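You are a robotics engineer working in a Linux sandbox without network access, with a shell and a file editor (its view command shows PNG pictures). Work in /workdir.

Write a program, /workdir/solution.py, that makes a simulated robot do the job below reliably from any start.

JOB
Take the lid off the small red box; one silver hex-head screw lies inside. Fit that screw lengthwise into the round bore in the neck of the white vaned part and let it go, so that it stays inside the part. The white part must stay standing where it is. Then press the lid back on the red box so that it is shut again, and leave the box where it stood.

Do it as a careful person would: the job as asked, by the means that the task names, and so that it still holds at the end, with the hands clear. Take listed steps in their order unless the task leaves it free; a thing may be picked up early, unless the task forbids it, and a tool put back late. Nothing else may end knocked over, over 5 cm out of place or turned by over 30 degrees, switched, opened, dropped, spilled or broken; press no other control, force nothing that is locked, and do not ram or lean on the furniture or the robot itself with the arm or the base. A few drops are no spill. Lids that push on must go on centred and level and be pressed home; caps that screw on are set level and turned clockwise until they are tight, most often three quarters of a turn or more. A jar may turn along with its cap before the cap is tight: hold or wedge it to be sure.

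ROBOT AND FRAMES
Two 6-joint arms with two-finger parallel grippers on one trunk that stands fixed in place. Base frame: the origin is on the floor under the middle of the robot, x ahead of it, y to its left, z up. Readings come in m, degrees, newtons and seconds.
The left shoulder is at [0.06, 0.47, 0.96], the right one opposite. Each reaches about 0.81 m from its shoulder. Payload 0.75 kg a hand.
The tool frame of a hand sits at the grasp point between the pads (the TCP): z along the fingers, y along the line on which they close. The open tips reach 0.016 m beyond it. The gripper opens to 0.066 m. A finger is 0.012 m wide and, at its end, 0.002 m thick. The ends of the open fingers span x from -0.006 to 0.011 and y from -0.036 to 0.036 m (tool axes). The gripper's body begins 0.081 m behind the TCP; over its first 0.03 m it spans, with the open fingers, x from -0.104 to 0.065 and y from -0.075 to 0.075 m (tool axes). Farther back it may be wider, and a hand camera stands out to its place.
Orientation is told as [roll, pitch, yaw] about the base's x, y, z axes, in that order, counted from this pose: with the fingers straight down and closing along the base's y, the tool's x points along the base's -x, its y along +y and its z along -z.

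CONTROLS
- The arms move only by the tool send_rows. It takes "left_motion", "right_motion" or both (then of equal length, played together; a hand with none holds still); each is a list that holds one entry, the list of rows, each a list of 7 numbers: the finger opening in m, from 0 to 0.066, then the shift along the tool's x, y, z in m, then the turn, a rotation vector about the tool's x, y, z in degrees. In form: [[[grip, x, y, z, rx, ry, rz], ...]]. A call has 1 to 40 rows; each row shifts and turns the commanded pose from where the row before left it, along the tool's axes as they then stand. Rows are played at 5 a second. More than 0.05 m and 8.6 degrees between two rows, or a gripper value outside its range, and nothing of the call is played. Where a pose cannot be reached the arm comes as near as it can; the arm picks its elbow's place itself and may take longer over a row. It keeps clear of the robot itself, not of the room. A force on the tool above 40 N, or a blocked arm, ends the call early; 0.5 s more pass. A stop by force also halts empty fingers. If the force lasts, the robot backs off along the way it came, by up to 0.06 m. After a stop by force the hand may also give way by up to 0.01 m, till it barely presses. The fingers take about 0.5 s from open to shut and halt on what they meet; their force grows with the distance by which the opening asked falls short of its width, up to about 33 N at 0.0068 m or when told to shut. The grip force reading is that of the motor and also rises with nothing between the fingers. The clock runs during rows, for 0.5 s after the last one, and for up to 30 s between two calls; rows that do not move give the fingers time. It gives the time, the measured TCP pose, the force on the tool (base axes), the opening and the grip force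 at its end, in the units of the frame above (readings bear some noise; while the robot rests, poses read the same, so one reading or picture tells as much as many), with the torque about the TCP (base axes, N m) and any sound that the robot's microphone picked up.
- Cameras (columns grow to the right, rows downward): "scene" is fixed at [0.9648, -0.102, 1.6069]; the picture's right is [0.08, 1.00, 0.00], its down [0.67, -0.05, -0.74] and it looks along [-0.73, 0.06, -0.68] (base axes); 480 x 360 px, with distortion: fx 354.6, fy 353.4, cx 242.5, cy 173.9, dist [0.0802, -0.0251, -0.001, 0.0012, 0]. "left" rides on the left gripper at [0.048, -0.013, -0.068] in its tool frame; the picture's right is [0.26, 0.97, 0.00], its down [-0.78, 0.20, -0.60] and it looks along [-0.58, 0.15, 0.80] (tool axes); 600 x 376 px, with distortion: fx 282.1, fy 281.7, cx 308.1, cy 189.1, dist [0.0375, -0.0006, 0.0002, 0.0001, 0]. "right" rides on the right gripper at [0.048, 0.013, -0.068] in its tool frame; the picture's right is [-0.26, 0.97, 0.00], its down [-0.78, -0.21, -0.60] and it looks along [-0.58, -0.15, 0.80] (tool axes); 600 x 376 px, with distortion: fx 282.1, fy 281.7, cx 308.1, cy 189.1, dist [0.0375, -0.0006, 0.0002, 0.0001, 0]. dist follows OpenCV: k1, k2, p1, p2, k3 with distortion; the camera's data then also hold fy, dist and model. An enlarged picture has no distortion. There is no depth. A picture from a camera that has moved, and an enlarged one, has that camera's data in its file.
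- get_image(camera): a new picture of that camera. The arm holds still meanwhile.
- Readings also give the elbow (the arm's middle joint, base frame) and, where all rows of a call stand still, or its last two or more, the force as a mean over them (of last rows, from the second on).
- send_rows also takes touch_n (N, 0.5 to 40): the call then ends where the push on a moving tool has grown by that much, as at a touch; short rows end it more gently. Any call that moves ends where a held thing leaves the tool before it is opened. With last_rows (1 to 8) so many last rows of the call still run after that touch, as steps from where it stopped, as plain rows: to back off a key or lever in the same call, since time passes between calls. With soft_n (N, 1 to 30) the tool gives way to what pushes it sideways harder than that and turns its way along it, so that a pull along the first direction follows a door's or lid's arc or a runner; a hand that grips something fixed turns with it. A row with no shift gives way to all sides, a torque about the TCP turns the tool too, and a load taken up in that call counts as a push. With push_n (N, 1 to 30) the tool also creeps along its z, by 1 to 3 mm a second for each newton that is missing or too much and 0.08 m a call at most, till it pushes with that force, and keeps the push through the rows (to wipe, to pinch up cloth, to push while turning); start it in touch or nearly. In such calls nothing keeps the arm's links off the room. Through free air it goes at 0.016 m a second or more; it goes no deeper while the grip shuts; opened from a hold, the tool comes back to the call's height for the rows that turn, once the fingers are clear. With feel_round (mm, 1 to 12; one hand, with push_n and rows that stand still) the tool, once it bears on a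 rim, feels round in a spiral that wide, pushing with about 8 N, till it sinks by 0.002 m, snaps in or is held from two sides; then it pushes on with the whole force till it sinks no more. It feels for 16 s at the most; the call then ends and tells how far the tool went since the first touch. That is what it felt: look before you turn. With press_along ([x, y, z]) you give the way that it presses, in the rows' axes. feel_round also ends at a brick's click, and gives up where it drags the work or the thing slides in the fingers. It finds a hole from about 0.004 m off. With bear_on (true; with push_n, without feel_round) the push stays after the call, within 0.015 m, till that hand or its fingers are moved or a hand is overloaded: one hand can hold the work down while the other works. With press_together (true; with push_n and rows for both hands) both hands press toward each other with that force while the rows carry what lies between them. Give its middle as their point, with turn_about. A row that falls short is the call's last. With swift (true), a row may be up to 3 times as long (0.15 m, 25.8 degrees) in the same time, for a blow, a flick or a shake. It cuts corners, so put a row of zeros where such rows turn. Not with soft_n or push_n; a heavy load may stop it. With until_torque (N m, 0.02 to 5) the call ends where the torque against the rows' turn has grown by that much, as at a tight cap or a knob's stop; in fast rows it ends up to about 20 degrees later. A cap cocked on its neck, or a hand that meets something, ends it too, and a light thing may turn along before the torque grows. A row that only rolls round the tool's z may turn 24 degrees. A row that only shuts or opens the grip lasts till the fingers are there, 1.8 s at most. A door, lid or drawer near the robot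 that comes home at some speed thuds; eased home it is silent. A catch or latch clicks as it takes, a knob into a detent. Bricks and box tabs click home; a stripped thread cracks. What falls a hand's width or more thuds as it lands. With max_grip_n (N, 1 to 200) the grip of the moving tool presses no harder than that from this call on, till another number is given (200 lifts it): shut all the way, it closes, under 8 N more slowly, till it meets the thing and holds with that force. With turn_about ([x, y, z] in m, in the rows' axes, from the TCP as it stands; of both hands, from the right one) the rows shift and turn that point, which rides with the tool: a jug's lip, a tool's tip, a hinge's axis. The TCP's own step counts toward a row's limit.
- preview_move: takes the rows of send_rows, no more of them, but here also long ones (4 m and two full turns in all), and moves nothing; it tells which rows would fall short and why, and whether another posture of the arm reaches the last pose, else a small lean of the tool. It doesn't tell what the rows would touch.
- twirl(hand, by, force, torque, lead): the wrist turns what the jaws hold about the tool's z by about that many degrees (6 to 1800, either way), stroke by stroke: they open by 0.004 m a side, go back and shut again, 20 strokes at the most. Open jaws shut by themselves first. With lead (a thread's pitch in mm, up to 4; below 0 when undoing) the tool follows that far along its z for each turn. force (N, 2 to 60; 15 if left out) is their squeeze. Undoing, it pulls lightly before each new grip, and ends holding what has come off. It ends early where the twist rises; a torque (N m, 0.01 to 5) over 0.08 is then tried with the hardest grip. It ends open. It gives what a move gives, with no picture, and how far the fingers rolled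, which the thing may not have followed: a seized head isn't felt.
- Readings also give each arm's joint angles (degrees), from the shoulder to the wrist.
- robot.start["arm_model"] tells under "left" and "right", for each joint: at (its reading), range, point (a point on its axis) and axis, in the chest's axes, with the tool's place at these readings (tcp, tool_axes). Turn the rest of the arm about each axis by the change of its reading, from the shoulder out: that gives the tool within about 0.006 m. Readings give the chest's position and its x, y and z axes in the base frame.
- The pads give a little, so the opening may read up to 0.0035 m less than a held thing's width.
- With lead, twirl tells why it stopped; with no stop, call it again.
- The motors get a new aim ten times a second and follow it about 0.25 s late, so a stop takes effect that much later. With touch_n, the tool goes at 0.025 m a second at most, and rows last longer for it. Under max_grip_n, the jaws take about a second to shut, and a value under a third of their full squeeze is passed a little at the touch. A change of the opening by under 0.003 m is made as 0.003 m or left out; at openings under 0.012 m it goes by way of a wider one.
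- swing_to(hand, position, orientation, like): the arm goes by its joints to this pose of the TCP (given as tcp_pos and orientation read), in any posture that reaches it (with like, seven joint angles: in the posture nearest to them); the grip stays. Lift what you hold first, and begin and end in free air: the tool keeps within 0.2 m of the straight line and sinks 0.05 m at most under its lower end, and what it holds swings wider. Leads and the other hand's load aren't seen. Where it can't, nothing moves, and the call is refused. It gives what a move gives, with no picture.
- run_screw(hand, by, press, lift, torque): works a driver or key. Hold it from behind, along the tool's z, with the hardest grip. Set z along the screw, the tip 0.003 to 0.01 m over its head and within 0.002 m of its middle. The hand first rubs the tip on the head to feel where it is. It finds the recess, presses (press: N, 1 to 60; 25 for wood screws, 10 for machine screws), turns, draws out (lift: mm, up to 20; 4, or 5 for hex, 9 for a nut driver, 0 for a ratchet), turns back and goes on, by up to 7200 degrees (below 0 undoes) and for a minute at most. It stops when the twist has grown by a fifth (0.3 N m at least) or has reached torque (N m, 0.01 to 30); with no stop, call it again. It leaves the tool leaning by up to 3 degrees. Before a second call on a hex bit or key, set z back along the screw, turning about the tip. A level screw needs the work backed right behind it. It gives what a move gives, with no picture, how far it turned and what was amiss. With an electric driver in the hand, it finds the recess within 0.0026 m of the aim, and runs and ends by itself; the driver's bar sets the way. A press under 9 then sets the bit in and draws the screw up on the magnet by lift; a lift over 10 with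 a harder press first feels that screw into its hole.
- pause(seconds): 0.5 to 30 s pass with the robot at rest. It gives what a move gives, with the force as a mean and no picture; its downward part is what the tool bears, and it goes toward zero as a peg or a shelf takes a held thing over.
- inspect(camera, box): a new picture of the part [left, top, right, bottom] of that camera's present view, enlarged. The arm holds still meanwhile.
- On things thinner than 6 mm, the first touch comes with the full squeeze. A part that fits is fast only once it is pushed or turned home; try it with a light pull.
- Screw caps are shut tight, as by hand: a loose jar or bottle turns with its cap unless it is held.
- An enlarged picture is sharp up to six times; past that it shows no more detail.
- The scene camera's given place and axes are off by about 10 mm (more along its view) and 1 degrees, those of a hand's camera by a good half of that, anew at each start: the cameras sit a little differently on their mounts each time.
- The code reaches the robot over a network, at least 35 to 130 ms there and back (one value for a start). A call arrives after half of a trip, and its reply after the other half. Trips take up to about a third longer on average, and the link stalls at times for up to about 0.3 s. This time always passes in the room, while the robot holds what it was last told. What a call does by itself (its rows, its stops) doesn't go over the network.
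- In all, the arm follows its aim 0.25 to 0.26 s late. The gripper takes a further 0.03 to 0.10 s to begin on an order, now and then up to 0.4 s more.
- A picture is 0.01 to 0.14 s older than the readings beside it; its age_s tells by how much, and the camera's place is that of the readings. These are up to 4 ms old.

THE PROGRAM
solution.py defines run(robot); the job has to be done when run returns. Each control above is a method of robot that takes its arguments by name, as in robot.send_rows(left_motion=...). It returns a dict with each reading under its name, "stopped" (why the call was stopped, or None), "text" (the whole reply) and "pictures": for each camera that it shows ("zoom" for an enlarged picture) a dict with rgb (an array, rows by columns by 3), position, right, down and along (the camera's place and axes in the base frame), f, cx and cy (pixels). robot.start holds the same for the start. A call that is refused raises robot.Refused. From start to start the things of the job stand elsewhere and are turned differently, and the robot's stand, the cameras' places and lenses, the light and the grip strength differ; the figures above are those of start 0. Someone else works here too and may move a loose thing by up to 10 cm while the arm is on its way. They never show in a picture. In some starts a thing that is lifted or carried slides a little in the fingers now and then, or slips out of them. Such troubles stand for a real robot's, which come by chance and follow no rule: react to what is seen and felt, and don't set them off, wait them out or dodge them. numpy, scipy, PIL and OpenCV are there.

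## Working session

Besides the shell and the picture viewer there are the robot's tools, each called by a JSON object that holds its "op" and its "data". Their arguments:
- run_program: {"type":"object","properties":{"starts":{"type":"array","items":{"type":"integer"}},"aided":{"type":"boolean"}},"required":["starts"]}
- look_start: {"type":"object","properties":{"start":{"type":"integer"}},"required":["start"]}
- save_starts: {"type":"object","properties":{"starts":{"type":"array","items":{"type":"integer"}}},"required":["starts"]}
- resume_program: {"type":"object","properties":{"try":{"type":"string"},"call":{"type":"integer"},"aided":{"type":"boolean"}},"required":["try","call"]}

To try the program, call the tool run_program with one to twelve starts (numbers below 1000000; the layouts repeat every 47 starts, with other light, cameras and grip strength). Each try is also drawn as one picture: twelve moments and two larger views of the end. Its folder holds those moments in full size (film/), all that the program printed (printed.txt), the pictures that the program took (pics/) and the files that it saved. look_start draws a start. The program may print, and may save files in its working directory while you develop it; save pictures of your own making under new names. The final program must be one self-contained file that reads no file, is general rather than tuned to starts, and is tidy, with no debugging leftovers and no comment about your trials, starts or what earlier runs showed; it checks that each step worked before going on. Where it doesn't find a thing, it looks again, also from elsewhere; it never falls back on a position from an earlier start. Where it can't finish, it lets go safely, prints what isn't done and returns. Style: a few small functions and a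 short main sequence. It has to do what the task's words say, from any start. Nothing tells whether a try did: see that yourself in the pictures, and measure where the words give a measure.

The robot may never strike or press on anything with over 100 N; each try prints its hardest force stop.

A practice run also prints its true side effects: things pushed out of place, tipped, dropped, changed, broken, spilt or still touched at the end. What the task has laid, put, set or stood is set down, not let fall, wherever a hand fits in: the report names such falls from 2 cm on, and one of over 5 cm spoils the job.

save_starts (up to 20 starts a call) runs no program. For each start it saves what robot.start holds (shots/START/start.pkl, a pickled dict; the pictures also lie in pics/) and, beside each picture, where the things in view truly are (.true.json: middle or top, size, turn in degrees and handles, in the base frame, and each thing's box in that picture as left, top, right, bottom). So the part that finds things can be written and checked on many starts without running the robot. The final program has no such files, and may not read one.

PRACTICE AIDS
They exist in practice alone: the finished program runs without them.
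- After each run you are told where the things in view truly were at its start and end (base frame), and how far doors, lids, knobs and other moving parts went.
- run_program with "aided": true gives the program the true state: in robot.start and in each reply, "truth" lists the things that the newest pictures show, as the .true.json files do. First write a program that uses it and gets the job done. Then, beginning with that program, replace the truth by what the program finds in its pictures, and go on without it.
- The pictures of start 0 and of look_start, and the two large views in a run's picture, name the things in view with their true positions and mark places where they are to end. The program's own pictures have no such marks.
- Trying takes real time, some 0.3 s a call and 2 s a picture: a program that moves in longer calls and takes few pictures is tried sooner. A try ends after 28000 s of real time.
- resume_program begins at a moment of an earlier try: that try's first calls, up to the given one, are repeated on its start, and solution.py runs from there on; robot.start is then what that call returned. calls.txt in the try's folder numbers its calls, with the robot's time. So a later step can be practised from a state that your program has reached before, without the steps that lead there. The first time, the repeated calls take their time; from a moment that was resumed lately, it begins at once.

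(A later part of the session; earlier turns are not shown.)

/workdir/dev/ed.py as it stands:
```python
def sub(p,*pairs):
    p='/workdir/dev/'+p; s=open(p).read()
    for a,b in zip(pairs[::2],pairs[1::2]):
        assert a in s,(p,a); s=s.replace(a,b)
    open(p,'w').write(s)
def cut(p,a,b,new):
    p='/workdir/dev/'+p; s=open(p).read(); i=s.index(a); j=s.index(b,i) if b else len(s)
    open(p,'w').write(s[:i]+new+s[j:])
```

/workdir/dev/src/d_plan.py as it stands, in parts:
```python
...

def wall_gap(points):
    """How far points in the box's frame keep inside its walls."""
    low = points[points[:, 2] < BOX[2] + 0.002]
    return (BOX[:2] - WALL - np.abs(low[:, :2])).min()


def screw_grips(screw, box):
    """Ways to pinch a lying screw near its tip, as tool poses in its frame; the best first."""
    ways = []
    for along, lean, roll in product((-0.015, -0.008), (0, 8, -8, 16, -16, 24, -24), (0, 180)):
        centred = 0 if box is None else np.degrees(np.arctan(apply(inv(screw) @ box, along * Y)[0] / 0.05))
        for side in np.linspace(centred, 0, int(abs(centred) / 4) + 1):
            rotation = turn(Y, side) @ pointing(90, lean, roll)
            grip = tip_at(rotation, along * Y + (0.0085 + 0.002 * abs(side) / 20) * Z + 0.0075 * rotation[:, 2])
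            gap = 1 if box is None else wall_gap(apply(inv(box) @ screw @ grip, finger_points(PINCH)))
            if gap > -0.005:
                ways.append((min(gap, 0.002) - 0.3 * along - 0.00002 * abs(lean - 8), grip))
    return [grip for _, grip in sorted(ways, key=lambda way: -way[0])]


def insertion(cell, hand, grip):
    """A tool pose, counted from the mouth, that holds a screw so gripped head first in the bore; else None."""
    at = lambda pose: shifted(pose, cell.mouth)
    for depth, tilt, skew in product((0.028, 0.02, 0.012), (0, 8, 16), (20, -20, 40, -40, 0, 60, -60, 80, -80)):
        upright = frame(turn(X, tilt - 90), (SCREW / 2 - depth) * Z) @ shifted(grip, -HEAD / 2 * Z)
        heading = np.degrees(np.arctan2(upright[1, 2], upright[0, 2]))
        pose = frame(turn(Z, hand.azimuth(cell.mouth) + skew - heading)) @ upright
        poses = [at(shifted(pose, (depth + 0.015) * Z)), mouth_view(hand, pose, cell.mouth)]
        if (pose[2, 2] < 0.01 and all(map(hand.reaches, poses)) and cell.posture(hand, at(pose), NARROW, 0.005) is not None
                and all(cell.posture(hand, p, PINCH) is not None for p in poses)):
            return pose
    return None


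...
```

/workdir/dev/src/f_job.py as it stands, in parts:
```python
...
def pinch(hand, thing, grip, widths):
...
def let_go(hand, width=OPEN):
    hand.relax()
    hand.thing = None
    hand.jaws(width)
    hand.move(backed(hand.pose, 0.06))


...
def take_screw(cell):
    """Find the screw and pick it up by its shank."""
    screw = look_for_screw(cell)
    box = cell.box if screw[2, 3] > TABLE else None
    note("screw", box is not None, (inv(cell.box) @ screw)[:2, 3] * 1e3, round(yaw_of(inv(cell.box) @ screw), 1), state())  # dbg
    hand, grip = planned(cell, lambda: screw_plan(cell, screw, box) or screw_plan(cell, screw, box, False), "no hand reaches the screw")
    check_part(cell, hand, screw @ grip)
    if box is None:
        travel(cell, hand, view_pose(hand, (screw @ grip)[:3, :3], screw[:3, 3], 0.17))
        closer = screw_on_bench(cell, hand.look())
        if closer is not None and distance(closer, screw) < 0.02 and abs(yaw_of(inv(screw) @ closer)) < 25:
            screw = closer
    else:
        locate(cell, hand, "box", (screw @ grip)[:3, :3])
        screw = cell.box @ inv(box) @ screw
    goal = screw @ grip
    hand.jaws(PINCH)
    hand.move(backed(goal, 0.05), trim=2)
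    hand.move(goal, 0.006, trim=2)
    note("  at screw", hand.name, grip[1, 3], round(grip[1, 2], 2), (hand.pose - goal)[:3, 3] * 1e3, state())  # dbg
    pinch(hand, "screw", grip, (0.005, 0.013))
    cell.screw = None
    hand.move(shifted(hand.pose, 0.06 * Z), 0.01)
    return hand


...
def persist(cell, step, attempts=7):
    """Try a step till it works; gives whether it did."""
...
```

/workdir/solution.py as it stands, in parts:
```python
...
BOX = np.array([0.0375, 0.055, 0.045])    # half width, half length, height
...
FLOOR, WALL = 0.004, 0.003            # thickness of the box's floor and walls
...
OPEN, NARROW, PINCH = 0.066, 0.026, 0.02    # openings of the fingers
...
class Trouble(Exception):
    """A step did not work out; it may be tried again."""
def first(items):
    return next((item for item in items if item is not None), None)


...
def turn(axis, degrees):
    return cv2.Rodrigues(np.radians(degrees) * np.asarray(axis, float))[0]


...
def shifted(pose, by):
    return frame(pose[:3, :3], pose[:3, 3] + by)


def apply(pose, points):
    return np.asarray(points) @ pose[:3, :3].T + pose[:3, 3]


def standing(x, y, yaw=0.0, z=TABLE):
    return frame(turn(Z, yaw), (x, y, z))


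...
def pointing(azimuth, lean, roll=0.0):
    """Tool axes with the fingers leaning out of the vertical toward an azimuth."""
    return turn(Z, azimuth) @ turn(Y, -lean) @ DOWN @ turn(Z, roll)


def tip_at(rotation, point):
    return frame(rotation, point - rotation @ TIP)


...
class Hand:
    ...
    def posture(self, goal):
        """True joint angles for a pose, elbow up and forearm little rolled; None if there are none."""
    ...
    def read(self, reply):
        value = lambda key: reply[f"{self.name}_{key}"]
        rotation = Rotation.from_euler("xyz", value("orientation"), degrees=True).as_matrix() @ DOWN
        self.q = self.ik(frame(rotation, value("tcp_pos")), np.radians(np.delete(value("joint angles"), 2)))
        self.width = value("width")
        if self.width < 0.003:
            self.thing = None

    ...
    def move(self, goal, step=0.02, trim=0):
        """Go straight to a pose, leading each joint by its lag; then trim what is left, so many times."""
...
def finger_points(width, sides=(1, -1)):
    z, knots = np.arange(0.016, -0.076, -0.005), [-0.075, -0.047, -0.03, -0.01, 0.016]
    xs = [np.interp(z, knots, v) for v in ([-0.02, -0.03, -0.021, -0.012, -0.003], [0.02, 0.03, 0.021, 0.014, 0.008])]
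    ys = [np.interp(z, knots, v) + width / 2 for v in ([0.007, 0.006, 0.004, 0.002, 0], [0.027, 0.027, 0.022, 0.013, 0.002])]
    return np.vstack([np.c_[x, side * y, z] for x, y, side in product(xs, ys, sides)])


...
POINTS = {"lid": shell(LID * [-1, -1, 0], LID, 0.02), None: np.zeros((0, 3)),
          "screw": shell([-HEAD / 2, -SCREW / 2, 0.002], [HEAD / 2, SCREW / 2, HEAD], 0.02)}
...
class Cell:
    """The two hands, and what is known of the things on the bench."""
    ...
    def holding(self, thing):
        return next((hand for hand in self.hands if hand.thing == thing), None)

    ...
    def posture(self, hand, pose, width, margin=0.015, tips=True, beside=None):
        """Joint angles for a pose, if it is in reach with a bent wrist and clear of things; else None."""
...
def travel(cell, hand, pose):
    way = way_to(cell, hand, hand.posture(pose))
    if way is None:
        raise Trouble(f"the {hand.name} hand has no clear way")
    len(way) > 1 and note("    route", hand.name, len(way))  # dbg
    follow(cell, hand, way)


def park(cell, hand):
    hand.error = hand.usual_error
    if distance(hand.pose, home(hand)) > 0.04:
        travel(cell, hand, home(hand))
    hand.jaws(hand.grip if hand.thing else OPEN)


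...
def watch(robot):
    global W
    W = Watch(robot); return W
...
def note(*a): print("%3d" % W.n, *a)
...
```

```bash
cd /workdir && grep -h -A1 "at screw" runs/12[3-8]_start*/log.txt | grep -v '^--' | cut -c1-95 | awk '{printf "%s%s",$0,(NR%2?" | ":"\n")}' | sed -E 's/B\([^|]*\|/|/; s/B\(.*//; s/([0-9]\.[0-9]{4})[0-9]+/\1/' | head -80
```

```text
125   at screw right -0.0132 0.14 [-0.3 -0.7 -0.3] | 127   gripped screw 0.0086 
154   at screw right -0.0132 0.14 [-0.3 -0.9 -0.2] | 156   gripped screw 0.0084 
158   at screw right -0.0132 0.14 [-0.5  0.1 -0.1] | 160   gripped screw 0.0084 
160   at screw right -0.0132 0.14 [ 1.1  0.4 -1.5] | 162   gripped screw 0.0085 
107   at screw left -0.012 0.0 [-1.3  0.1 -2. ] | 109   gripped screw 0.0084 
145   at screw right -0.0132 0.14 [ 0.6 -0.1 -0.4] | 147   gripped screw 0.0085 
147   at screw right -0.0191 0.14 [-0.8 -2.5 -0.4] | 149   gripped screw 0.0085 
167   at screw right -0.0108 -0.14 [-0.4  0.4 -0.2] | 169   gripped screw 0.0083 
161   at screw right -0.0132 0.14 [ 1.3 -2.   1.1] | 163   gripped screw 0.0086 
122   at screw right -0.0132 0.14 [1.2 0.5 0.6] | 124   gripped screw 0.0084 
152   at screw right -0.0132 0.14 [-0.3  0.3  0.8] | 154   gripped screw 0.0084 
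122   at screw right -0.0132 0.14 [ 0.1  0.2 -0.2] | 124   gripped screw 0.0084 
128   at screw right -0.0132 0.14 [ 0.2 -0.4 -1.2] | 130   gripped screw 0.0086 
126   at screw right -0.0132 0.14 [0.6 0.2 0.4] | 128   gripped screw 0.0086 
151   at screw right -0.0132 0.14 [-0.2 -0.4 -0.3] | 153   gripped screw 0.0085 
 91   at screw left -0.0132 0.14 [-1.5  0.7 -1.6] |  93   gripped screw 0.0083 
129   at screw right -0.0132 0.14 [ 0.1 -0.9 -0.1] | 131   gripped screw 0.0084 
123   at screw right -0.0132 0.14 [ 0.2  0.  -0.9] | 125   gripped screw 0.0085 
150   at screw left -0.012 0.0 [ 1.1 -0.8  1. ] | 152   gripped screw 0.0083 
182   at screw right -0.0132 0.14 [ 0.1  0.2 -0.5] | 184   gripped screw 0.0083 
165   at screw right -0.0132 0.14 [-0.1 -0.5 -0.6] | 167   gripped screw 0.0084 
137   at screw right -0.0132 0.14 [ 0.8 -1.3  0.1] | 139   gripped screw 0.0085 
157   at screw right -0.0132 0.14 [ 0.1 -0.2 -0.5] | 159   gripped screw 0.0085 
140   at screw right -0.012 0.0 [ 0.1 -0.7 -0.1] | 142   gripped screw 0.0085 
100   at screw left -0.0191 0.14 [ 0.6 -1.1  1.1] | 102   gripped screw 0.0086 
123   at screw left -0.012 0.0 [ 0.8 -0.5 -0.2] | 125   gripped screw 0.0086 
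164   at screw right -0.0132 0.14 [-0.7 -0.2 -0.4] | 166   gripped screw 0.0084 
172   at screw right -0.0132 0.14 [ 0.6  0.2 -0.1] | 174   gripped screw 0.0085 
196   at screw right -0.0132 0.14 [ 0.2 -0.3 -0.8] | 198   gripped screw 0.0085 
105   at screw right -0.0132 0.14 [ 0.7 -0.1 -0.4] | 107   gripped screw 0.0084 
109   at screw left -0.0132 0.14 [0.2 0.  0.3] | 111   gripped screw 0.0085 
122   at screw right -0.0132 0.14 [0.2 0.3 0.2] | 124   gripped screw 0.0084 
144   at screw right -0.0132 0.14 [ 0.3 -1.6 -0.6] | 146   gripped screw 0.0084 
129   at screw left -0.0085 -0.28 [ 0.3 -0.6  0.4] | 131   gripped screw 0.0083 
106   at screw left -0.0132 0.14 [-1.5  0.1  0.4] | 108   gripped screw 0.0084 
158   at screw right -0.0132 0.14 [-0.7 -0.7 -0.9] | 160   gripped screw 0.0083 
141   at screw right -0.0132 0.14 [-0.1  0.7  0.3] | 143   gripped screw 0.0084 
106   at screw right -0.0132 0.14 [ 0.   0.2 -0.8] | 108   gripped screw 0.0085 
159   at screw right -0.0132 0.14 [ 0.3  0.  -1. ] | 161   gripped screw 0.0084 
138   at screw right -0.0132 0.14 [-1.2 -2.  -1.4] | 140   gripped screw 0.0084 
127   at screw right -0.0132 0.14 [ 1.7 -1.2  1.1] | 129   gripped screw 0.0085 
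275   at screw right -0.0132 0.14 [ 0.4  0.  -0.8] | 277   gripped screw 0.0084 
116   at screw right -0.0132 0.14 [-0.2  0.2 -0.3] | 118   gripped screw 0.0083 
124   at screw right -0.0132 0.14 [-0.4 -0.4 -0.1] | 126   gripped screw 0.0086 
180   at screw right -0.0132 0.14 [-0.7  1.1  0.7] | 182   gripped screw 0.0083 
129   at screw right -0.0132 0.14 [-0.6 -1.  -1.2] | 131   gripped screw 0.0085 
151   at screw right -0.0132 0.14 [0.7 1.1 0.2] | 153   gripped screw 0.0085 
121   at screw left -0.0167 -0.14 [-1.5  1.8 -1.3] | 123   gripped screw 0.0085 
120   at screw left -0.0167 -0.14 [ 1.  -0.1  1.7] | 122   gripped screw 0.0085 
130   at screw right -0.0132 0.14 [ 2.1 -0.4  0.3] | 132   gripped screw 0.0086 
118   at screw left -0.0155 -0.28 [ 1.1 -1.6  3. ] | 120   gripped screw 0.0 
139   at screw left -0.0155 -0.28 [ 0.4  1.  -0.4] | 141   gripped screw 0.0084 
158   at screw right -0.0132 0.14 [1.9 2.3 2.4] | 160   gripped screw 0.016 
179   at screw right -0.012 0.0 [ 0.  -0.8 -0.4] | 181   gripped screw 0.0158 
202   at screw right -0.012 0.0 [0.5 1.2 1.4] | 204   gripped screw 0.0 
225   at screw right -0.012 0.0 [-0.3  0.3  0.5] | 227   gripped screw 0.0 
248   at screw right -0.012 0.0 [ 0.2 -1.  -0.3] | 250   gripped screw 0.0 
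221   at screw right -0.0132 0.14 [ 0.2 -0.1  0.3] | 223   gripped screw 0.0084 
107   at screw right -0.0132 0.14 [ 0.1 -0.6 -0.6] | 109   gripped screw 0.0084 
179   at screw right -0.0132 0.14 [-0.7 -0.5 -1.2] | 181   gripped screw 0.0083 
172   at screw right -0.0132 0.14 [0.3 0.6 0.6] | 174   gripped screw 0.0084 
207   at screw right -0.0132 0.14 [ 0.3 -0.6 -0. ] | 209   gripped screw 0.0084 
156   at screw right -0.0132 0.14 [ 0.6 -0.1  0.7] | 158   gripped screw 0.0084 
125   at screw right -0.0132 0.14 [-0.4 -0.   0.6] | 127   gripped screw 0.0084 
147   at screw left -0.0167 -0.14 [-0.8  0.2 -1.4] | 149   gripped screw 0.0085 
```

```bash
cd /workdir && cat dev/build.sh && python3 - <<'E'
exec(open('/workdir/dev/ed.py').read())
cut('src/d_plan.py','def wall_gap(','def insertion(','''def wall_gap(points):
    """How far points in the box's frame keep inside its walls."""
    low = points[points[:, 2] < BOX[2] + 0.002]
    return (BOX[:2] - WALL - np.abs(low[:, :2])).min()


def screw_grips(screw, box):
    """Ways to pinch a lying screw by its shank, as tool poses in its frame; the best first.
    Open fingers may nudge a wall, but once shut they have to fit into the box."""
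    ways, centred = [], 0 if box is None else np.clip(np.degrees(np.arctan((inv(screw) @ box)[0, 3] / 0.05)), -27, 27)
    sides = np.linspace(centred, 0, int(abs(centred) / 4) + 1)
    for along, lean, roll, side in product((-0.015, -0.008, 0), (0, 8, -8, 16, -16, 24, -24), (0, 180), sides):
        rotation = turn(Y, side) @ pointing(90, lean, roll)
        grip = tip_at(rotation, along * Y + (0.0085 + 0.0015 * abs(side) / 20) * Z + 0.0075 * rotation[:, 2])
        wide, shut = (1 if box is None else wall_gap(apply(inv(box) @ screw @ grip, finger_points(w))) for w in (PINCH, 0.01))
        if shut > -0.004:
            ways.append((min(wide, 0.002) + 2 * min(shut, 0) - 0.3 * along - 0.00002 * abs(lean - 8), grip))
    return [grip for _, grip in sorted(ways, key=lambda way: -way[0])]


''')
sub('src/f_job.py','pinch(hand, "screw", grip, (0.005, 0.013))','pinch(hand, "screw", grip, (0.005, 0.021))')
sub('src/f_job.py','hand.name, grip[1, 3], round(grip[1, 2], 2),','hand.name, grip[:3, 3] * 1e3, grip[:3, 2] * 57,')
E
cat > dev/x_drop.py <<'E'
def _run(robot):
    robot = watch(robot); cell = Cell(robot); dice = np.random.default_rng(int(abs(robot.start["left_tcp_pos"][0])*1e5))
    persist(cell, survey); persist(cell, take_lid_off)
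    def take(cell):
        take_screw(cell)
    def drop(cell):
        hand = cell.holding("screw")
        for _ in range(300):
            yaw = dice.choice([0, 90, 180, 270, dice.uniform(0, 360), dice.uniform(0, 360)]) + dice.normal() * 6
            p = standing(dice.uniform(-.026, .026), dice.uniform(-.044, .044), yaw, BOX[2] + 0.004)
            pts = apply(p, POINTS["screw"]); gap = (BOX[:2] - WALL - np.abs(pts[:, :2])).min()
            goal = cell.box @ p @ inv(hand.hold)
            if 0.001 < gap < 0.004 and cell.posture(hand, goal, NARROW) is not None and cell.posture(hand, shifted(goal, .03 * Z), NARROW) is not None: break
        else: raise Trouble("no drop")
        note("DROP", p[:2, 3] * 1e3, round(yaw))
        travel(cell, hand, shifted(goal, .03 * Z)); hand.move(goal, trim=1); let_go(hand, NARROW); park(cell, hand)
    for k in range(6):
        if not persist(cell, take, 4): break
        if not persist(cell, drop, 1): break
E
bash dev/build.sh; cat dev/x_drop.py >> solution.py
```

```text
cd /workdir
if [ "$1" = final ]; then cat dev/src/[a-s]_*.py | grep -v '# dbg$' > solution.py; else cat dev/src/[a-s]_*.py dev/debug.py $2 > solution.py; fi
python3 -c "import ast;ast.parse(open('solution.py').read())"; wc -l solution.py
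1679 solution.py
```

{"op": "run_program", "data": {"starts": [115,166,167,168,169,170], "aided": true}}

```text
start 115: the program ran to its end; ended at 943 s after 401 calls; force stops 0; side effects: boxed bolt is still touched; picture: runs/129_start115/film.png
truly, at the start (base frame, m): parts box middle [0.41, -0.05, 0.802], turned -90.0 degrees; calibration master middle [0.477, 0.222, 0.86], turned 85.0 degrees; data plug middle [0.55, 0.276, 1.226], turned -120.0 degrees; trigger plug middle [0.559, 0.281, 1.268], turned -120.0 degrees; green data cable middle [0.554, 0.341, 1.241]; grey trigger cable middle [0.554, 0.332, 1.27]; parts box lid middle [0.41, -0.05, 0.835], turned -90.0 degrees; wing nut middle [0.35, 0.3, 0.79], turned -90.0 degrees; swirler casting middle [0.56, -0.135, 0.86], turned 170.0 degrees; swirler casting middle [0.57, 0.005, 0.86], turned -170.0 degrees; scanner box middle [0.705, 0.291, 1.23], turned -120.0 degrees
truly, at the end (base frame, m): parts box middle [0.416, -0.035, 0.802], turned -73.0 degrees; boxed bolt middle [0.29, -0.355, 1.108], turned 176.0 degrees; calibration master middle [0.477, 0.222, 0.86], turned 85.0 degrees; green data cable middle [0.554, 0.341, 1.241]; data plug middle [0.55, 0.276, 1.226], turned -120.0 degrees; grey trigger cable middle [0.554, 0.332, 1.27]; trigger plug middle [0.559, 0.281, 1.268], turned -120.0 degrees; wing nut middle [0.35, 0.3, 0.79], turned -90.0 degrees; parts box lid middle [0.313, -0.092, 0.79], turned -70.0 degrees
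take: the fingers missed the screw
take: stopped in row 5 (right hand): the held thing left the tool; the commanded pose is now the measured one
take: the right arm fell short of its way
clear_hands: the right arm fell short of its way
clear_hands: the right arm fell short of its way
clear_hands: the right arm fell short of its way
Not done: clear_hands
take: the screw is not to be seen
take: the screw is not to be seen
Not done: take
cpu 48 sim 942.7 calls 401 | B(416.0 -35.0 802.0 y-73 t0) L(313.0 -92.0 790.0 y-70 t0) S(290.0 -355.0 1108.0 y176 t78) W(477.0 222.0 860.0 y85 t0)

start 166: the program ran to its end; ended at 628 s after 388 calls; force stops 0; side effects: none; picture: runs/129_start166/film.png
truly, at the start (base frame, m): parts box middle [0.38, -0.237, 0.802], turned -90.0 degrees; calibration master middle [0.409, -0.034, 0.86], turned -88.0 degrees; black link cable middle [0.607, 0.439, 1.161]; green data cable middle [0.554, 0.341, 1.241]; grey trigger cable middle [0.554, 0.332, 1.27]; data plug middle [0.55, 0.276, 1.226], turned -120.0 degrees; trigger plug middle [0.559, 0.281, 1.268], turned -120.0 degrees; camera box data socket middle [0.579, 0.259, 1.226], slid to -0.0 (shut 0.0, open 0.0); camera box trigger socket middle [0.587, 0.265, 1.268], slid to 0.0 (shut 0.0, open 0.0); parts box lid middle [0.38, -0.237, 0.835], turned -90.0 degrees; black scanner lead middle [0.662, 0.497, 0.937]; matting spray can middle [0.555, 0.665, 0.848], turned -90.0 degrees; scanner box middle [0.705, 0.291, 1.23], turned -120.0 degrees; swirler casting middle [0.56, -0.135, 0.86], turned 170.0 degrees
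truly, at the end (base frame, m): parts box middle [0.356, -0.233, 0.802], turned -77.0 degrees; boxed bolt middle [0.352, -0.233, 0.793], turned -99.0 degrees; calibration master middle [0.437, -0.105, 0.86], turned -92.0 degrees; green data cable middle [0.554, 0.341, 1.241]; data plug middle [0.55, 0.276, 1.226], turned -120.0 degrees; grey trigger cable middle [0.554, 0.332, 1.27]; trigger plug middle [0.559, 0.281, 1.268], turned -120.0 degrees; camera box data socket middle [0.579, 0.259, 1.226], slid to -0.0 (shut 0.0, open 0.0); black link cable middle [0.607, 0.439, 1.161]; camera box trigger socket middle [0.587, 0.265, 1.268], slid to 0.0 (shut 0.0, open 0.0); parts box lid middle [0.474, -0.288, 0.79], turned -90.0 degrees; wing nut middle [0.32, 0.113, 0.79], turned -90.0 degrees; black scanner lead middle [0.662, 0.497, 0.937]
truly, parts that move: camera box data socket slides from 0 (shut) to 0 (open) mm: -0 at the start, -0 to -0 on the way, -0 at the end; camera box trigger socket slides from 0 (shut) to 0 (open) mm: 0 at the start, 0 to 0 on the way, 0 at the end
take_lid_off: something has moved beside the white part
take: stopped in row 5 (right hand): the held thing left the tool; the commanded pose is now the measured one
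take: stopped in row 5 (right hand): the held thing left the tool; the commanded pose is now the measured one
drop: stopped in row 3 (right hand): the held thing left the tool; the commanded pose is now the measured one
Not done: drop
cpu 19 sim 627.8 calls 388 | B(356.0 -233.0 802.0 y-77 t0) L(474.0 -288.0 790.0 y-90 t0) S(352.0 -233.0 793.0 y-99 t0) W(437.0 -105.0 860.0 y-92 t0)

start 167: the program ran to its end; ended at 653 s after 356 calls; force stops 0; side effects: red box was pushed out of place; picture: runs/129_start167/film.png
truly, at the start (base frame, m): parts box middle [0.43, -0.123, 0.802], turned -90.0 degrees; calibration master middle [0.461, 0.049, 0.86], turned 45.0 degrees; parts box lid middle [0.43, -0.123, 0.835], turned -90.0 degrees; wing nut middle [0.37, 0.227, 0.79], turned -90.0 degrees; swirler casting middle [0.62, 0.055, 0.86], turned -170.0 degrees; swirler casting middle [0.61, -0.085, 0.86], turned 170.0 degrees
truly, at the end (base frame, m): parts box middle [0.444, -0.119, 0.802], turned -52.0 degrees; boxed bolt middle [0.436, -0.121, 0.792], turned -66.0 degrees; calibration master middle [0.461, 0.049, 0.86], turned 45.0 degrees; parts box lid middle [0.36, -0.209, 0.79], turned -50.0 degrees
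cpu 17 sim 652.8 calls 356 | B(444.0 -119.0 802.0 y-52 t0) L(360.0 -209.0 790.0 y-50 t0) S(436.0 -121.0 792.0 y-66 t60) W(461.0 49.0 860.0 y45 t0)

start 168: the program ran to its end; ended at 381 s after 159 calls; force stops 0; side effects: red box was pushed out of place; picture: runs/129_start168/film.png
truly, at the start (base frame, m): parts box middle [0.545, -0.05, 0.802], turned -90.0 degrees; calibration master middle [0.43, 0.162, 0.86], turned 73.0 degrees; parts box lid middle [0.545, -0.05, 0.835], turned -90.0 degrees; data plug middle [0.65, 0.276, 1.226], turned -120.0 degrees; wing nut middle [0.485, 0.3, 0.79], turned -90.0 degrees
truly, at the end (base frame, m): parts box middle [0.531, -0.116, 0.802], turned -65.0 degrees; boxed bolt middle [0.531, -0.137, 0.793], turned -59.0 degrees; calibration master middle [0.43, 0.162, 0.86], turned 73.0 degrees; green data cable middle [0.654, 0.341, 1.241]; data plug middle [0.65, 0.276, 1.226], turned -120.0 degrees; grey trigger cable middle [0.654, 0.332, 1.27]; parts box lid middle [0.43, -0.158, 0.79], turned -67.0 degrees; trigger plug middle [0.659, 0.281, 1.268], turned -120.0 degrees
truly, parts that move: camera box data socket slides from 0 (shut) to 0 (open) mm: -0 at the start, -0 to -0 on the way, -0 at the end
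take: no hand reaches the screw
take: no hand reaches the screw
take: no hand reaches the screw
take: no hand reaches the screw
Not done: take
cpu 14 sim 381.2 calls 159 | B(531.0 -116.0 802.0 y-65 t0) L(430.0 -158.0 790.0 y-67 t0) S(531.0 -137.0 793.0 y-59 t0) W(430.0 162.0 860.0 y73 t0)

start 169: the program ran to its end; ended at 458 s after 202 calls; force stops 0; side effects: none; picture: runs/129_start169/film.png
truly, at the start (base frame, m): parts box middle [0.43, 0.035, 0.802], turned -90.0 degrees; calibration master middle [0.49, 0.269, 0.86], turned -17.0 degrees; data plug middle [0.6, 0.276, 1.226], turned -120.0 degrees; green data cable middle [0.604, 0.341, 1.241]; grey trigger cable middle [0.604, 0.332, 1.27]; trigger plug middle [0.609, 0.281, 1.268], turned -120.0 degrees; wing nut middle [0.37, 0.385, 0.79], turned -90.0 degrees; parts box lid middle [0.43, 0.035, 0.835], turned -90.0 degrees
truly, at the end (base frame, m): parts box middle [0.436, 0.048, 0.802], turned -90.0 degrees; boxed bolt middle [0.409, 0.051, 0.793], turned -95.0 degrees; calibration master middle [0.49, 0.269, 0.86], turned -17.0 degrees; wing nut middle [0.37, 0.385, 0.79], turned -90.0 degrees; green data cable middle [0.604, 0.341, 1.241]; data plug middle [0.6, 0.276, 1.226], turned -120.0 degrees; grey trigger cable middle [0.604, 0.332, 1.27]; trigger plug middle [0.609, 0.281, 1.268], turned -120.0 degrees; parts box lid middle [0.331, 0.184, 0.79], turned -90.0 degrees
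truly, parts that move: camera box data socket slides from 0 (shut) to 0 (open) mm: -0 at the start, -0 to -0 on the way, -0 at the end
take: no hand reaches the screw
take: no hand reaches the screw
take: no hand reaches the screw
take: no hand reaches the screw
Not done: take
cpu 16 sim 458.0 calls 202 | B(436.0 48.0 802.0 y-90 t0) L(331.0 184.0 790.0 y-90 t0) S(409.0 51.0 793.0 y-95 t0) W(490.0 269.0 860.0 y-17 t0)

start 170: the program ran to its end; ended at 852 s after 440 calls; force stops 0; side effects: none; picture: runs/129_start170/film.png
truly, at the start (base frame, m): parts box middle [0.431, -0.05, 0.802], turned -90.0 degrees; calibration master middle [0.519, 0.121, 0.86], turned 119.0 degrees; parts box lid middle [0.431, -0.05, 0.835], turned -90.0 degrees; wing nut middle [0.371, 0.3, 0.79], turned -90.0 degrees; data plug middle [0.65, 0.276, 1.226], turned -120.0 degrees
truly, at the end (base frame, m): parts box middle [0.452, -0.069, 0.802], turned -70.0 degrees; boxed bolt middle [0.445, -0.032, 0.791], turned 33.0 degrees; calibration master middle [0.519, 0.121, 0.86], turned 119.0 degrees; wing nut middle [0.371, 0.3, 0.79], turned -90.0 degrees; parts box lid middle [0.439, -0.225, 0.79], turned -72.0 degrees; green data cable middle [0.654, 0.341, 1.241]; data plug middle [0.65, 0.276, 1.226], turned -120.0 degrees; grey trigger cable middle [0.654, 0.332, 1.27]; trigger plug middle [0.659, 0.281, 1.268], turned -120.0 degrees
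truly, parts that move: camera box data socket slides from 0 (shut) to 0 (open) mm: -0 at the start, -0 to -0 on the way, -0 at the end
take: stopped in row 7 (right hand): the held thing left the tool; the commanded pose is now the measured one
take: stopped in row 5 (right hand): the held thing left the tool; the commanded pose is now the measured one
take: stopped in row 6 (right hand): the held thing left the tool; the commanded pose is now the measured one
take: stopped in row 5 (right hand): the held thing left the tool; the commanded pose is now the measured one
cpu 19 sim 852.2 calls 440 | B(452.0 -69.0 802.0 y-70 t0) L(439.0 -225.0 790.0 y-72 t0) S(445.0 -32.0 791.0 y33 t60) W(519.0 121.0 860.0 y119 t0)
```

```bash
cd /workdir; for s in 115 166 167 168 169 170; do echo "== $s"; grep -E "DROP|screw|^take|^drop|Not done|TEXT|clear_hands:" runs/129_start$s/log.txt | sed -E 's/L~?\([^)]*\) //; s/W~?\([^)]*\)//; s/\.0\b//g; s/ +/ /g' | cut -c1-170; done
```

```text
== 115
 TEXT 92 heard: pop
108 screw True [ 0.4 14.7] -1 B(418 -55 802 y-71 t0) S(412 -40 793 y-71 t0) 
120 at screw left [ -0. -15.5 17.5] [ 0.1 -15.7 -54.8] [-0.4 -0.9 -1.1] B(418 -54 802 y-71 t0) S(412 -40 793 y-71 t0) 
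122 gripped screw 0.0084 B(423 -53 802 y-70 t0) S(412 -40 794 y-74 t1) 
123 DROP [-10.2 19.7] -5
133 screw True [ 14.1 -23.9] 176.4 B(416 -39 802 y-76 t0) S(435 -57 793 y-80 t0) 
143 at screw left [ 2.6 -13.2 18.2] [-16.8 7.9 -53.9] [-0.1 1.1 0.3] B(416 -39 802 y-76 t0) S(435 -57 793 y-80 t0) 
145 gripped screw 0.0084 B(418 -39 802 y-76 t0) S(437 -57 793 y-80 t0) 
146 DROP [-20.9 -11.9] 184
156 screw True [-19.8 -13.6] 4.1 B(417 -38 802 y-76 t0) S(400 -56 793 y-72 t0) 
174 at screw left [ 2.5 -8.8 16.2] [-19.9 -23.2 -48.1] [ 0.5 -0.6 2.4] B(412 -39 802 y-76 t0) S(396 -57 793 y-71 t0) 
176 gripped screw 0.0083 B(413 -39 802 y-75 t0) S(396 -57 793 y-73 t3) 
177 DROP [-1.4 2. ] 89
195 screw True [ 5.2 -24.8] 116.6 B(413 -39 802 y-75 t0) S(425 -63 790 y34 t120) 
206 at screw left [ 2.4 -10.8 17.4] [-16.9 -7.9 -53.9] [ 0.3 0.4 -0.6] B(411 -38 802 y-75 t0) S(424 -63 790 y32 t120) 
208 gripped screw 0 B(415 -40 802 y-76 t0) S(428 -71 790 y28 t120) 
take: the fingers missed the screw
218 screw True [ 6.3 -31.8] 110.5 B(415 -40 802 y-76 t0) S(428 -71 790 y28 t120) 
230 at screw left [ 3.1 -10.8 17.6] [-21.6 -7.9 -52.1] [-1.2 -0.1 0.4] B(414 -39 802 y-76 t0) S(428 -70 790 y28 t120) 
232 gripped screw 0.0084 B(415 -40 802 y-76 t0) S(429 -72 790 y29 t122) 
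233 DROP [ 1.2 -22.8] 98
249 screw True [ 4.8 35.6] -93.1 B(415 -37 802 y-76 t0) S(411 -3 791 y4 t60) 
260 at screw right [ 3.4 -16.8 18.3] [-21.6 -7.9 -52.1] [1.1 0.9 1.8] B(414 -35 802 y-76 t0) S(411 0 791 y4 t60) 
262 gripped screw 0.0084 B(416 -38 802 y-75 t0) S(411 -1 793 y7 t62) 
 TEXT 263 stopped in row 5 (right hand): the held thing left the tool; the commanded pose is now the measured one
take: stopped in row 5 (right hand): the held thing left the tool; the commanded pose is now the measured one
273 screw True [-2.6 33.4] 106.5 B(414 -38 802 y-73 t0) S(402 -7 790 y30 t120) 
284 at screw right [-3. -8.8 16.4] [ 23.6 -23.2 -46.4] [1.6 1.1 1.9] B(416 -35 802 y-73 t0) S(404 -5 790 y30 t120) 
286 gripped screw 0.0083 B(416 -35 802 y-73 t0) S(403 -4 790 y33 t119) 
 TEXT 287 right hand out of reach, approached as far as the arm can: row 6 (row 6: joint 6 at its end (1 is at the shoulder); short by 0.01 m and 1 degrees)
take: the right arm fell short of its way
 TEXT 290 right hand out of reach, approached as far as the arm can: row 4 (row 4: joint 6 at its end (1 is at the shoulder); short by 0.01 m and 1 degrees)
clear_hands: the right arm fell short of its way
 TEXT 293 right hand out of reach, approached as far as the arm can: row 3 (row 3: joint 6 at its end (1 is at the shoulder); short by 0.009 m and 1 degrees)
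clear_hands: the right arm fell short of its way
 TEXT 296 right hand out of reach, approached as far as the arm can: row 3 (row 3: joint 6 at its end (1 is at the shoulder); short by 0.009 m and 1 degrees)
clear_hands: the right arm fell short of its way
Not done: clear_hands
take: the screw is not to be seen
take: the screw is not to be seen
Not done: take
== 166
take_lid_off: something has moved beside the white part
 TEXT 124 heard: pop
174 screw True [10. 17.1] -9 B(356 -214 802 y-88 t0) S(367 -196 792 y-90 t60) 
192 at screw right [ -1.3 -13.2 17.9] [ 8.1 7.9 -55.9] [1.5 1.3 1.3] B(356 -212 802 y-88 t0) S(367 -194 792 y-91 t60) 
194 gripped screw 0.0083 B(359 -212 802 y-87 t0) S(369 -193 792 y-93 t60) 
 TEXT 195 stopped in row 5 (right hand): the held thing left the tool; the commanded pose is now the measured one
take: stopped in row 5 (right hand): the held thing left the tool; the commanded pose is now the measured one
208 screw True [11.4 17. ] -13.3 B(359 -212 802 y-87 t0) S(371 -194 792 y-94 t60) 
226 at screw right [ -1.3 -13.2 17.9] [ 8.1 7.9 -55.9] [1.4 1.2 0.8] B(360 -211 802 y-87 t0) S(372 -192 792 y-94 t60) 
228 gripped screw 0.0083 B(365 -211 802 y-87 t0) S(373 -193 792 y-97 t60) 
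 TEXT 229 stopped in row 5 (right hand): the held thing left the tool; the commanded pose is now the measured one
take: stopped in row 5 (right hand): the held thing left the tool; the commanded pose is now the measured one
244 screw True [10.3 16.4] -17.7 B(365 -212 802 y-87 t0) S(376 -194 792 y-98 t60) 
262 at screw right [ -0.8 -18. 17.4] [ 5.5 0. -56.7] [-0.3 -0.3 -0. ] B(367 -212 802 y-87 t0) S(378 -194 792 y-98 t60) 
264 gripped screw 0.0083 B(368 -212 802 y-87 t0) S(380 -194 793 y-102 t60) 
265 DROP [-10.9 -7.9] 204
282 screw True [-10.7 -8.6] 21 B(368 -212 802 y-87 t0) S(355 -219 792 y117 t60) 
302 at screw right [ 0.7 -18. 17.3] [ -4.9 0. -56.8] [-0. -0.7 -0.7] B(368 -213 802 y-86 t0) S(355 -220 792 y118 t60) 
304 gripped screw 0.0172 B(370 -212 802 y-86 t0) S(357 -220 793 y117 t61) 
305 DROP [ -2.1 -30.9] 95
321 screw True [ 0.5 -38. ] 75 B(371 -213 802 y-86 t0) S(368 -251 790 y174 t166) 
341 at screw right [ 2.7 -1.8 18.3] [-17.4 -7.9 -53.7] [ 0.7 -0.3 1.2] B(372 -217 802 y-86 t0) S(369 -255 790 y174 t167) 
343 gripped screw 0.0085 B(372 -217 802 y-86 t0) S(370 -251 789 y172 t172) 
344 DROP [ 0.1 19.3] 160
360 screw True [-22.2 20.3] -10.8 B(366 -218 802 y-82 t0) S(339 -203 793 y-94 t0) 
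380 at screw right [ 3.6 -12.2 17.7] [-25.6 7.9 -50.3] [0.2 1.3 1.2] B(362 -219 802 y-83 t0) S(336 -203 793 y-95 t0) 
382 gripped screw 0.0085 B(362 -219 802 y-83 t0) S(338 -204 793 y-95 t0) 
383 DROP [-20.9 -5.6] -5
 TEXT 384 stopped in row 3 (right hand): the held thing left the tool; the commanded pose is now the measured one
drop: stopped in row 3 (right hand): the held thing left the tool; the commanded pose is now the measured one
Not done: drop
== 167
 TEXT 120 heard: pop
138 screw True [ 0.9 15.5] 0.5 B(443 -131 802 y-51 t0) S(433 -118 793 y-50 t0) 
154 at screw right [ -0.2 -13.2 17.4] [ 1.1 7.9 -56.4] [-0.1 0.3 -0.3] B(443 -131 802 y-51 t0) S(433 -118 793 y-50 t0) 
156 gripped screw 0.0083 B(444 -131 802 y-51 t0) S(434 -117 793 y-51 t2) 
157 DROP [21.2 4.7] 4
167 screw True [21.6 3.8] 2.6 B(444 -131 802 y-51 t0) S(457 -113 793 y-47 t0) 
187 at screw right [ -3.5 -16.8 18.4] [ 22.5 -7.9 -51.8] [-0. -0.7 1.9] B(445 -130 802 y-50 t0) S(457 -114 793 y-47 t0) 
189 gripped screw 0.0083 B(445 -131 802 y-50 t0) S(459 -113 793 y-46 t2) 
190 DROP [-1.8 34.3] 269
223 screw True [-4.7 31.9] 86.1 B(445 -131 802 y-50 t0) S(419 -109 793 y-144 t0) 
241 at screw right [ -3.9 -12. 18.1] [ 25.9 0. -50.8] [0.5 0.7 1.3] B(444 -129 802 y-50 t0) S(419 -107 793 y-144 t0) 
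243 gripped screw 0.0149 B(444 -130 802 y-50 t0) S(418 -106 793 y-142 t4) 
244 DROP [18.4 16.6] -10
257 screw True [-15.6 18.9] 1.9 B(436 -132 802 y-50 t0) S(412 -125 790 y129 t120) 
275 at screw right [ 1.7 -19.2 17.2] [-12.2 7.9 -55.1] [1. 0. 0.6] B(436 -132 802 y-50 t0) S(412 -125 790 y130 t120) 
277 gripped screw 0.0152 B(436 -132 802 y-50 t0) S(410 -129 790 y138 t115) 
278 DROP [-13. -13.9] 156
288 screw True [ -9.9 -27.4] 146.9 B(436 -134 802 y-50 t0) S(445 -159 790 y-84 t120) 
308 at screw right [ 0. -13.2 17.3] [ 0. 7.9 -56.4] [ 0.6 1.5 -0.2] B(437 -131 802 y-50 t0) S(445 -155 790 y-84 t120) 
310 gripped screw 0.0083 B(437 -131 802 y-50 t0) S(446 -155 790 y-87 t118) 
311 DROP [ 21.1 -13.4] 188
326 screw True [ 21.5 -23.8] -164.7 B(441 -126 802 y-52 t0) S(469 -131 790 y-39 t120) 
343 at screw right [ 2.2 -19.2 17.4] [-15.7 7.9 -54.2] [-0. 1. 0.5] B(442 -123 802 y-52 t0) S(471 -128 790 y-39 t120) 
345 gripped screw 0.0086 B(444 -120 802 y-51 t0) S(472 -126 791 y-37 t134) 
346 DROP [-23.5 6.8] 178
== 168
 TEXT 101 heard: pop
117 screw True [ 0.3 15.3] -4 B(529 -113 802 y-66 t0) S(522 -99 793 y-69 t0) 
125 at screw right [ 0.1 -14.5 17.6] [ -0.8 15.7 -54.8] [-0.5 -1.1 0.3] B(529 -113 802 y-65 t0) S(522 -98 793 y-69 t0) 
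127 gripped screw 0.0086 B(529 -113 802 y-65 t0) S(521 -98 794 y-71 t0) 
128 DROP [ -5.1 -20.4] 0
140 screw True [ -7.9 -21.6] -173.3 B(531 -116 802 y-65 t0) S(531 -137 793 y-59 t0) 
141 caution 0.6 no hand reaches the screw
141 caution 0.3 no hand reaches the screw
take: no hand reaches the screw
145 screw True [ -8.2 -20.8] -173.7 B(531 -116 802 y-65 t0) S(531 -137 793 y-59 t0) 
146 caution 0.6 no hand reaches the screw
146 caution 0.3 no hand reaches the screw
take: no hand reaches the screw
150 screw True [ -8. -20.4] -175 B(531 -116 802 y-65 t0) S(531 -137 793 y-59 t0) 
151 caution 0.6 no hand reaches the screw
151 caution 0.3 no hand reaches the screw
take: no hand reaches the screw
156 screw True [ -8.1 -20.8] -174 B(531 -116 802 y-65 t0) S(531 -137 793 y-59 t0) 
157 caution 0.6 no hand reaches the screw
157 caution 0.3 no hand reaches the screw
take: no hand reaches the screw
Not done: take
== 169
 TEXT 65 heard: pop
 94 screw True [-0.6 14. ] -1.6 B(436 48 802 y-90 t0) S(436 61 793 y-90 t0) 
107 at screw left [ 0.2 -18. 17.1] [ -1.1 0. -57. ] [-1. -1.4 1.4] B(436 48 802 y-90 t0) S(436 61 793 y-90 t0) 
109 gripped screw 0.0084 B(436 48 802 y-90 t0) S(433 62 793 y-93 t2) 
110 DROP [-21. -5.9] -4
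121 screw True [17.2 -8.7] -10.8 B(443 46 802 y-93 t0) S(461 37 793 y-102 t0) 
135 at screw left [ -2.4 -18. 17.9] [ 16. 0. -54.7] [-0.1 -1.1 0.2] B(443 46 802 y-93 t0) S(461 37 793 y-102 t0) 
137 gripped screw 0.0084 B(443 47 802 y-93 t0) S(460 37 793 y-104 t6) 
138 DROP [15.6 -0.7] 344
148 screw True [-26.3 4. ] -5 B(436 48 802 y-90 t0) S(409 51 793 y-95 t0) 
149 caution 0.6 no hand reaches the screw
149 caution 0.3 no hand reaches the screw
take: no hand reaches the screw
164 screw True [-26.5 2.8] -2.4 B(436 48 802 y-90 t0) S(409 51 793 y-95 t0) 
166 caution 0.6 no hand reaches the screw
166 caution 0.3 no hand reaches the screw
take: no hand reaches the screw
181 screw True [-26.5 2.9] -2.4 B(436 48 802 y-90 t0) S(409 51 793 y-95 t0) 
183 caution 0.6 no hand reaches the screw
183 caution 0.3 no hand reaches the screw
take: no hand reaches the screw
198 screw True [-26.5 2.8] -2.4 B(436 48 802 y-90 t0) S(409 51 793 y-95 t0) 
200 caution 0.6 no hand reaches the screw
200 caution 0.3 no hand reaches the screw
take: no hand reaches the screw
Not done: take
== 170
 TEXT 107 heard: pop
123 screw True [ 1.7 16.8] -0.9 B(444 -62 802 y-71 t0) S(440 -44 793 y-70 t0) 
139 at screw right [ -0.3 -13.2 17.5] [ 1.7 7.9 -56.4] [2.6 1.7 0.3] B(445 -60 802 y-71 t0) S(440 -43 793 y-70 t0) 
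141 gripped screw 0.0085 B(445 -60 802 y-71 t0) S(442 -42 793 y-73 t3) 
142 DROP [9.7 5.6] 329
153 screw True [ 0.4 -15.7] 177.7 B(455 -56 802 y-76 t0) S(460 -69 792 y-73 t60) 
177 at screw right [ 0.2 -12. 17.1] [ -1.2 0. -57. ] [2. 0.7 4.8] B(454 -57 802 y-76 t0) S(460 -70 792 y-73 t60) 
179 gripped screw 0.0085 B(455 -57 802 y-76 t0) S(463 -69 792 y-75 t60) 
180 DROP [ 0.9 -18. ] 257
196 screw True [ 7.6 -35.7] -89.8 B(455 -60 802 y-75 t0) S(470 -95 790 y8 t120) 
218 at screw right [-4.1 0.5 18.5] [ 24.9 15.7 -48.8] [0.5 0.1 0.6] B(457 -61 802 y-75 t0) S(471 -95 790 y8 t120) 
220 gripped screw 0.0085 B(457 -61 802 y-75 t0) S(472 -97 790 y9 t122) 
221 DROP [18.5 13.9] 8
235 screw True [-18.9 21.7] 2.3 B(454 -61 802 y-75 t0) S(429 -44 789 y107 t172) 
247 at screw right [ 2.3 -15.7 18.3] [-13.4 23.2 -50.3] [-0.3 0.2 0.8] B(451 -61 802 y-77 t0) S(428 -42 789 y106 t172) 
249 gripped screw 0.0159 B(450 -60 802 y-78 t0) S(429 -42 790 y106 t166) 
250 DROP [-21.8 8. ] 5
260 screw True [12.6 12.4] 16.2 B(451 -60 802 y-78 t0) S(459 -44 792 y119 t60) 
280 at screw right [ -2.5 -12. 17.9] [ 17. 0. -54.4] [-1.5 -0.3 0.1] B(451 -59 802 y-76 t0) S(457 -42 792 y121 t60) 
282 gripped screw 0.0159 B(450 -59 802 y-76 t0) S(457 -41 793 y118 t48) 
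 TEXT 283 stopped in row 7 (right hand): the held thing left the tool; the commanded pose is now the measured one
take: stopped in row 7 (right hand): the held thing left the tool; the commanded pose is now the measured one
292 screw True [22.1 8.4] -172.2 B(450 -59 802 y-76 t0) S(470 -45 793 y108 t0) 
311 at screw right [ 3.1 -13.2 18.3] [-19.9 7.9 -52.8] [-1.1 -0.1 0.7] B(452 -58 802 y-77 t0) S(472 -44 793 y107 t0) 
313 gripped screw 0.0085 B(452 -58 802 y-77 t0) S(472 -44 793 y108 t0) 
 TEXT 314 stopped in row 5 (right hand): the held thing left the tool; the commanded pose is now the measured one
take: stopped in row 5 (right hand): the held thing left the tool; the commanded pose is now the measured one
325 screw True [20.5 13. ] 11.7 B(457 -57 802 y-74 t0) S(473 -36 793 y113 t0) 
346 at screw right [ -3.3 -10.8 17.6] [ 23.3 -7.9 -51.4] [1. 1.8 3.6] B(459 -54 803 y-71 t1) S(474 -32 794 y115 t1) 
348 gripped screw 0.0159 B(458 -54 802 y-71 t0) S(473 -32 793 y114 t5) 
349 DROP [-14.4 10.6] 19
359 screw True [-13.7 13.2] 18.5 B(448 -62 802 y-68 t0) S(429 -52 793 y129 t0) 
377 at screw right [ -0. -15.7 17.5] [ 0. 23.2 -52.1] [2.2 0.5 1.5] B(447 -62 802 y-69 t0) S(429 -50 793 y132 t0) 
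379 gripped screw 0.0182 B(447 -62 802 y-69 t0) S(429 -50 793 y132 t0) 
 TEXT 380 stopped in row 6 (right hand): the held thing left the tool; the commanded pose is now the measured one
take: stopped in row 6 (right hand): the held thing left the tool; the commanded pose is now the measured one
387 screw True [ -2.2 -14.2] -168.2 B(451 -68 802 y-69 t0) S(454 -82 793 y120 t0) 
401 at screw right [ 0. -9.8 15.8] [ -0. -15.7 -54.8] [-0.7 0. -1.4] B(451 -68 802 y-69 t0) S(455 -82 793 y120 t0) 
403 gripped screw 0.0085 B(452 -69 802 y-69 t0) S(455 -83 793 y121 t1) 
 TEXT 404 stopped in row 5 (right hand): the held thing left the tool; the commanded pose is now the measured one
take: stopped in row 5 (right hand): the held thing left the tool; the commanded pose is now the measured one
413 screw True [ -2. -12.5] -165.3 B(452 -68 802 y-69 t0) S(454 -80 793 y123 t0) 
427 at screw right [ 0. -9.8 15.8] [ -0. -15.7 -54.8] [3.9 0.3 1.8] B(452 -69 802 y-69 t0) S(455 -81 793 y123 t0) 
429 gripped screw 0.0085 B(453 -69 802 y-69 t0) S(458 -79 793 y123 t2) 
430 DROP [ -3.2 -13.1] 101
```

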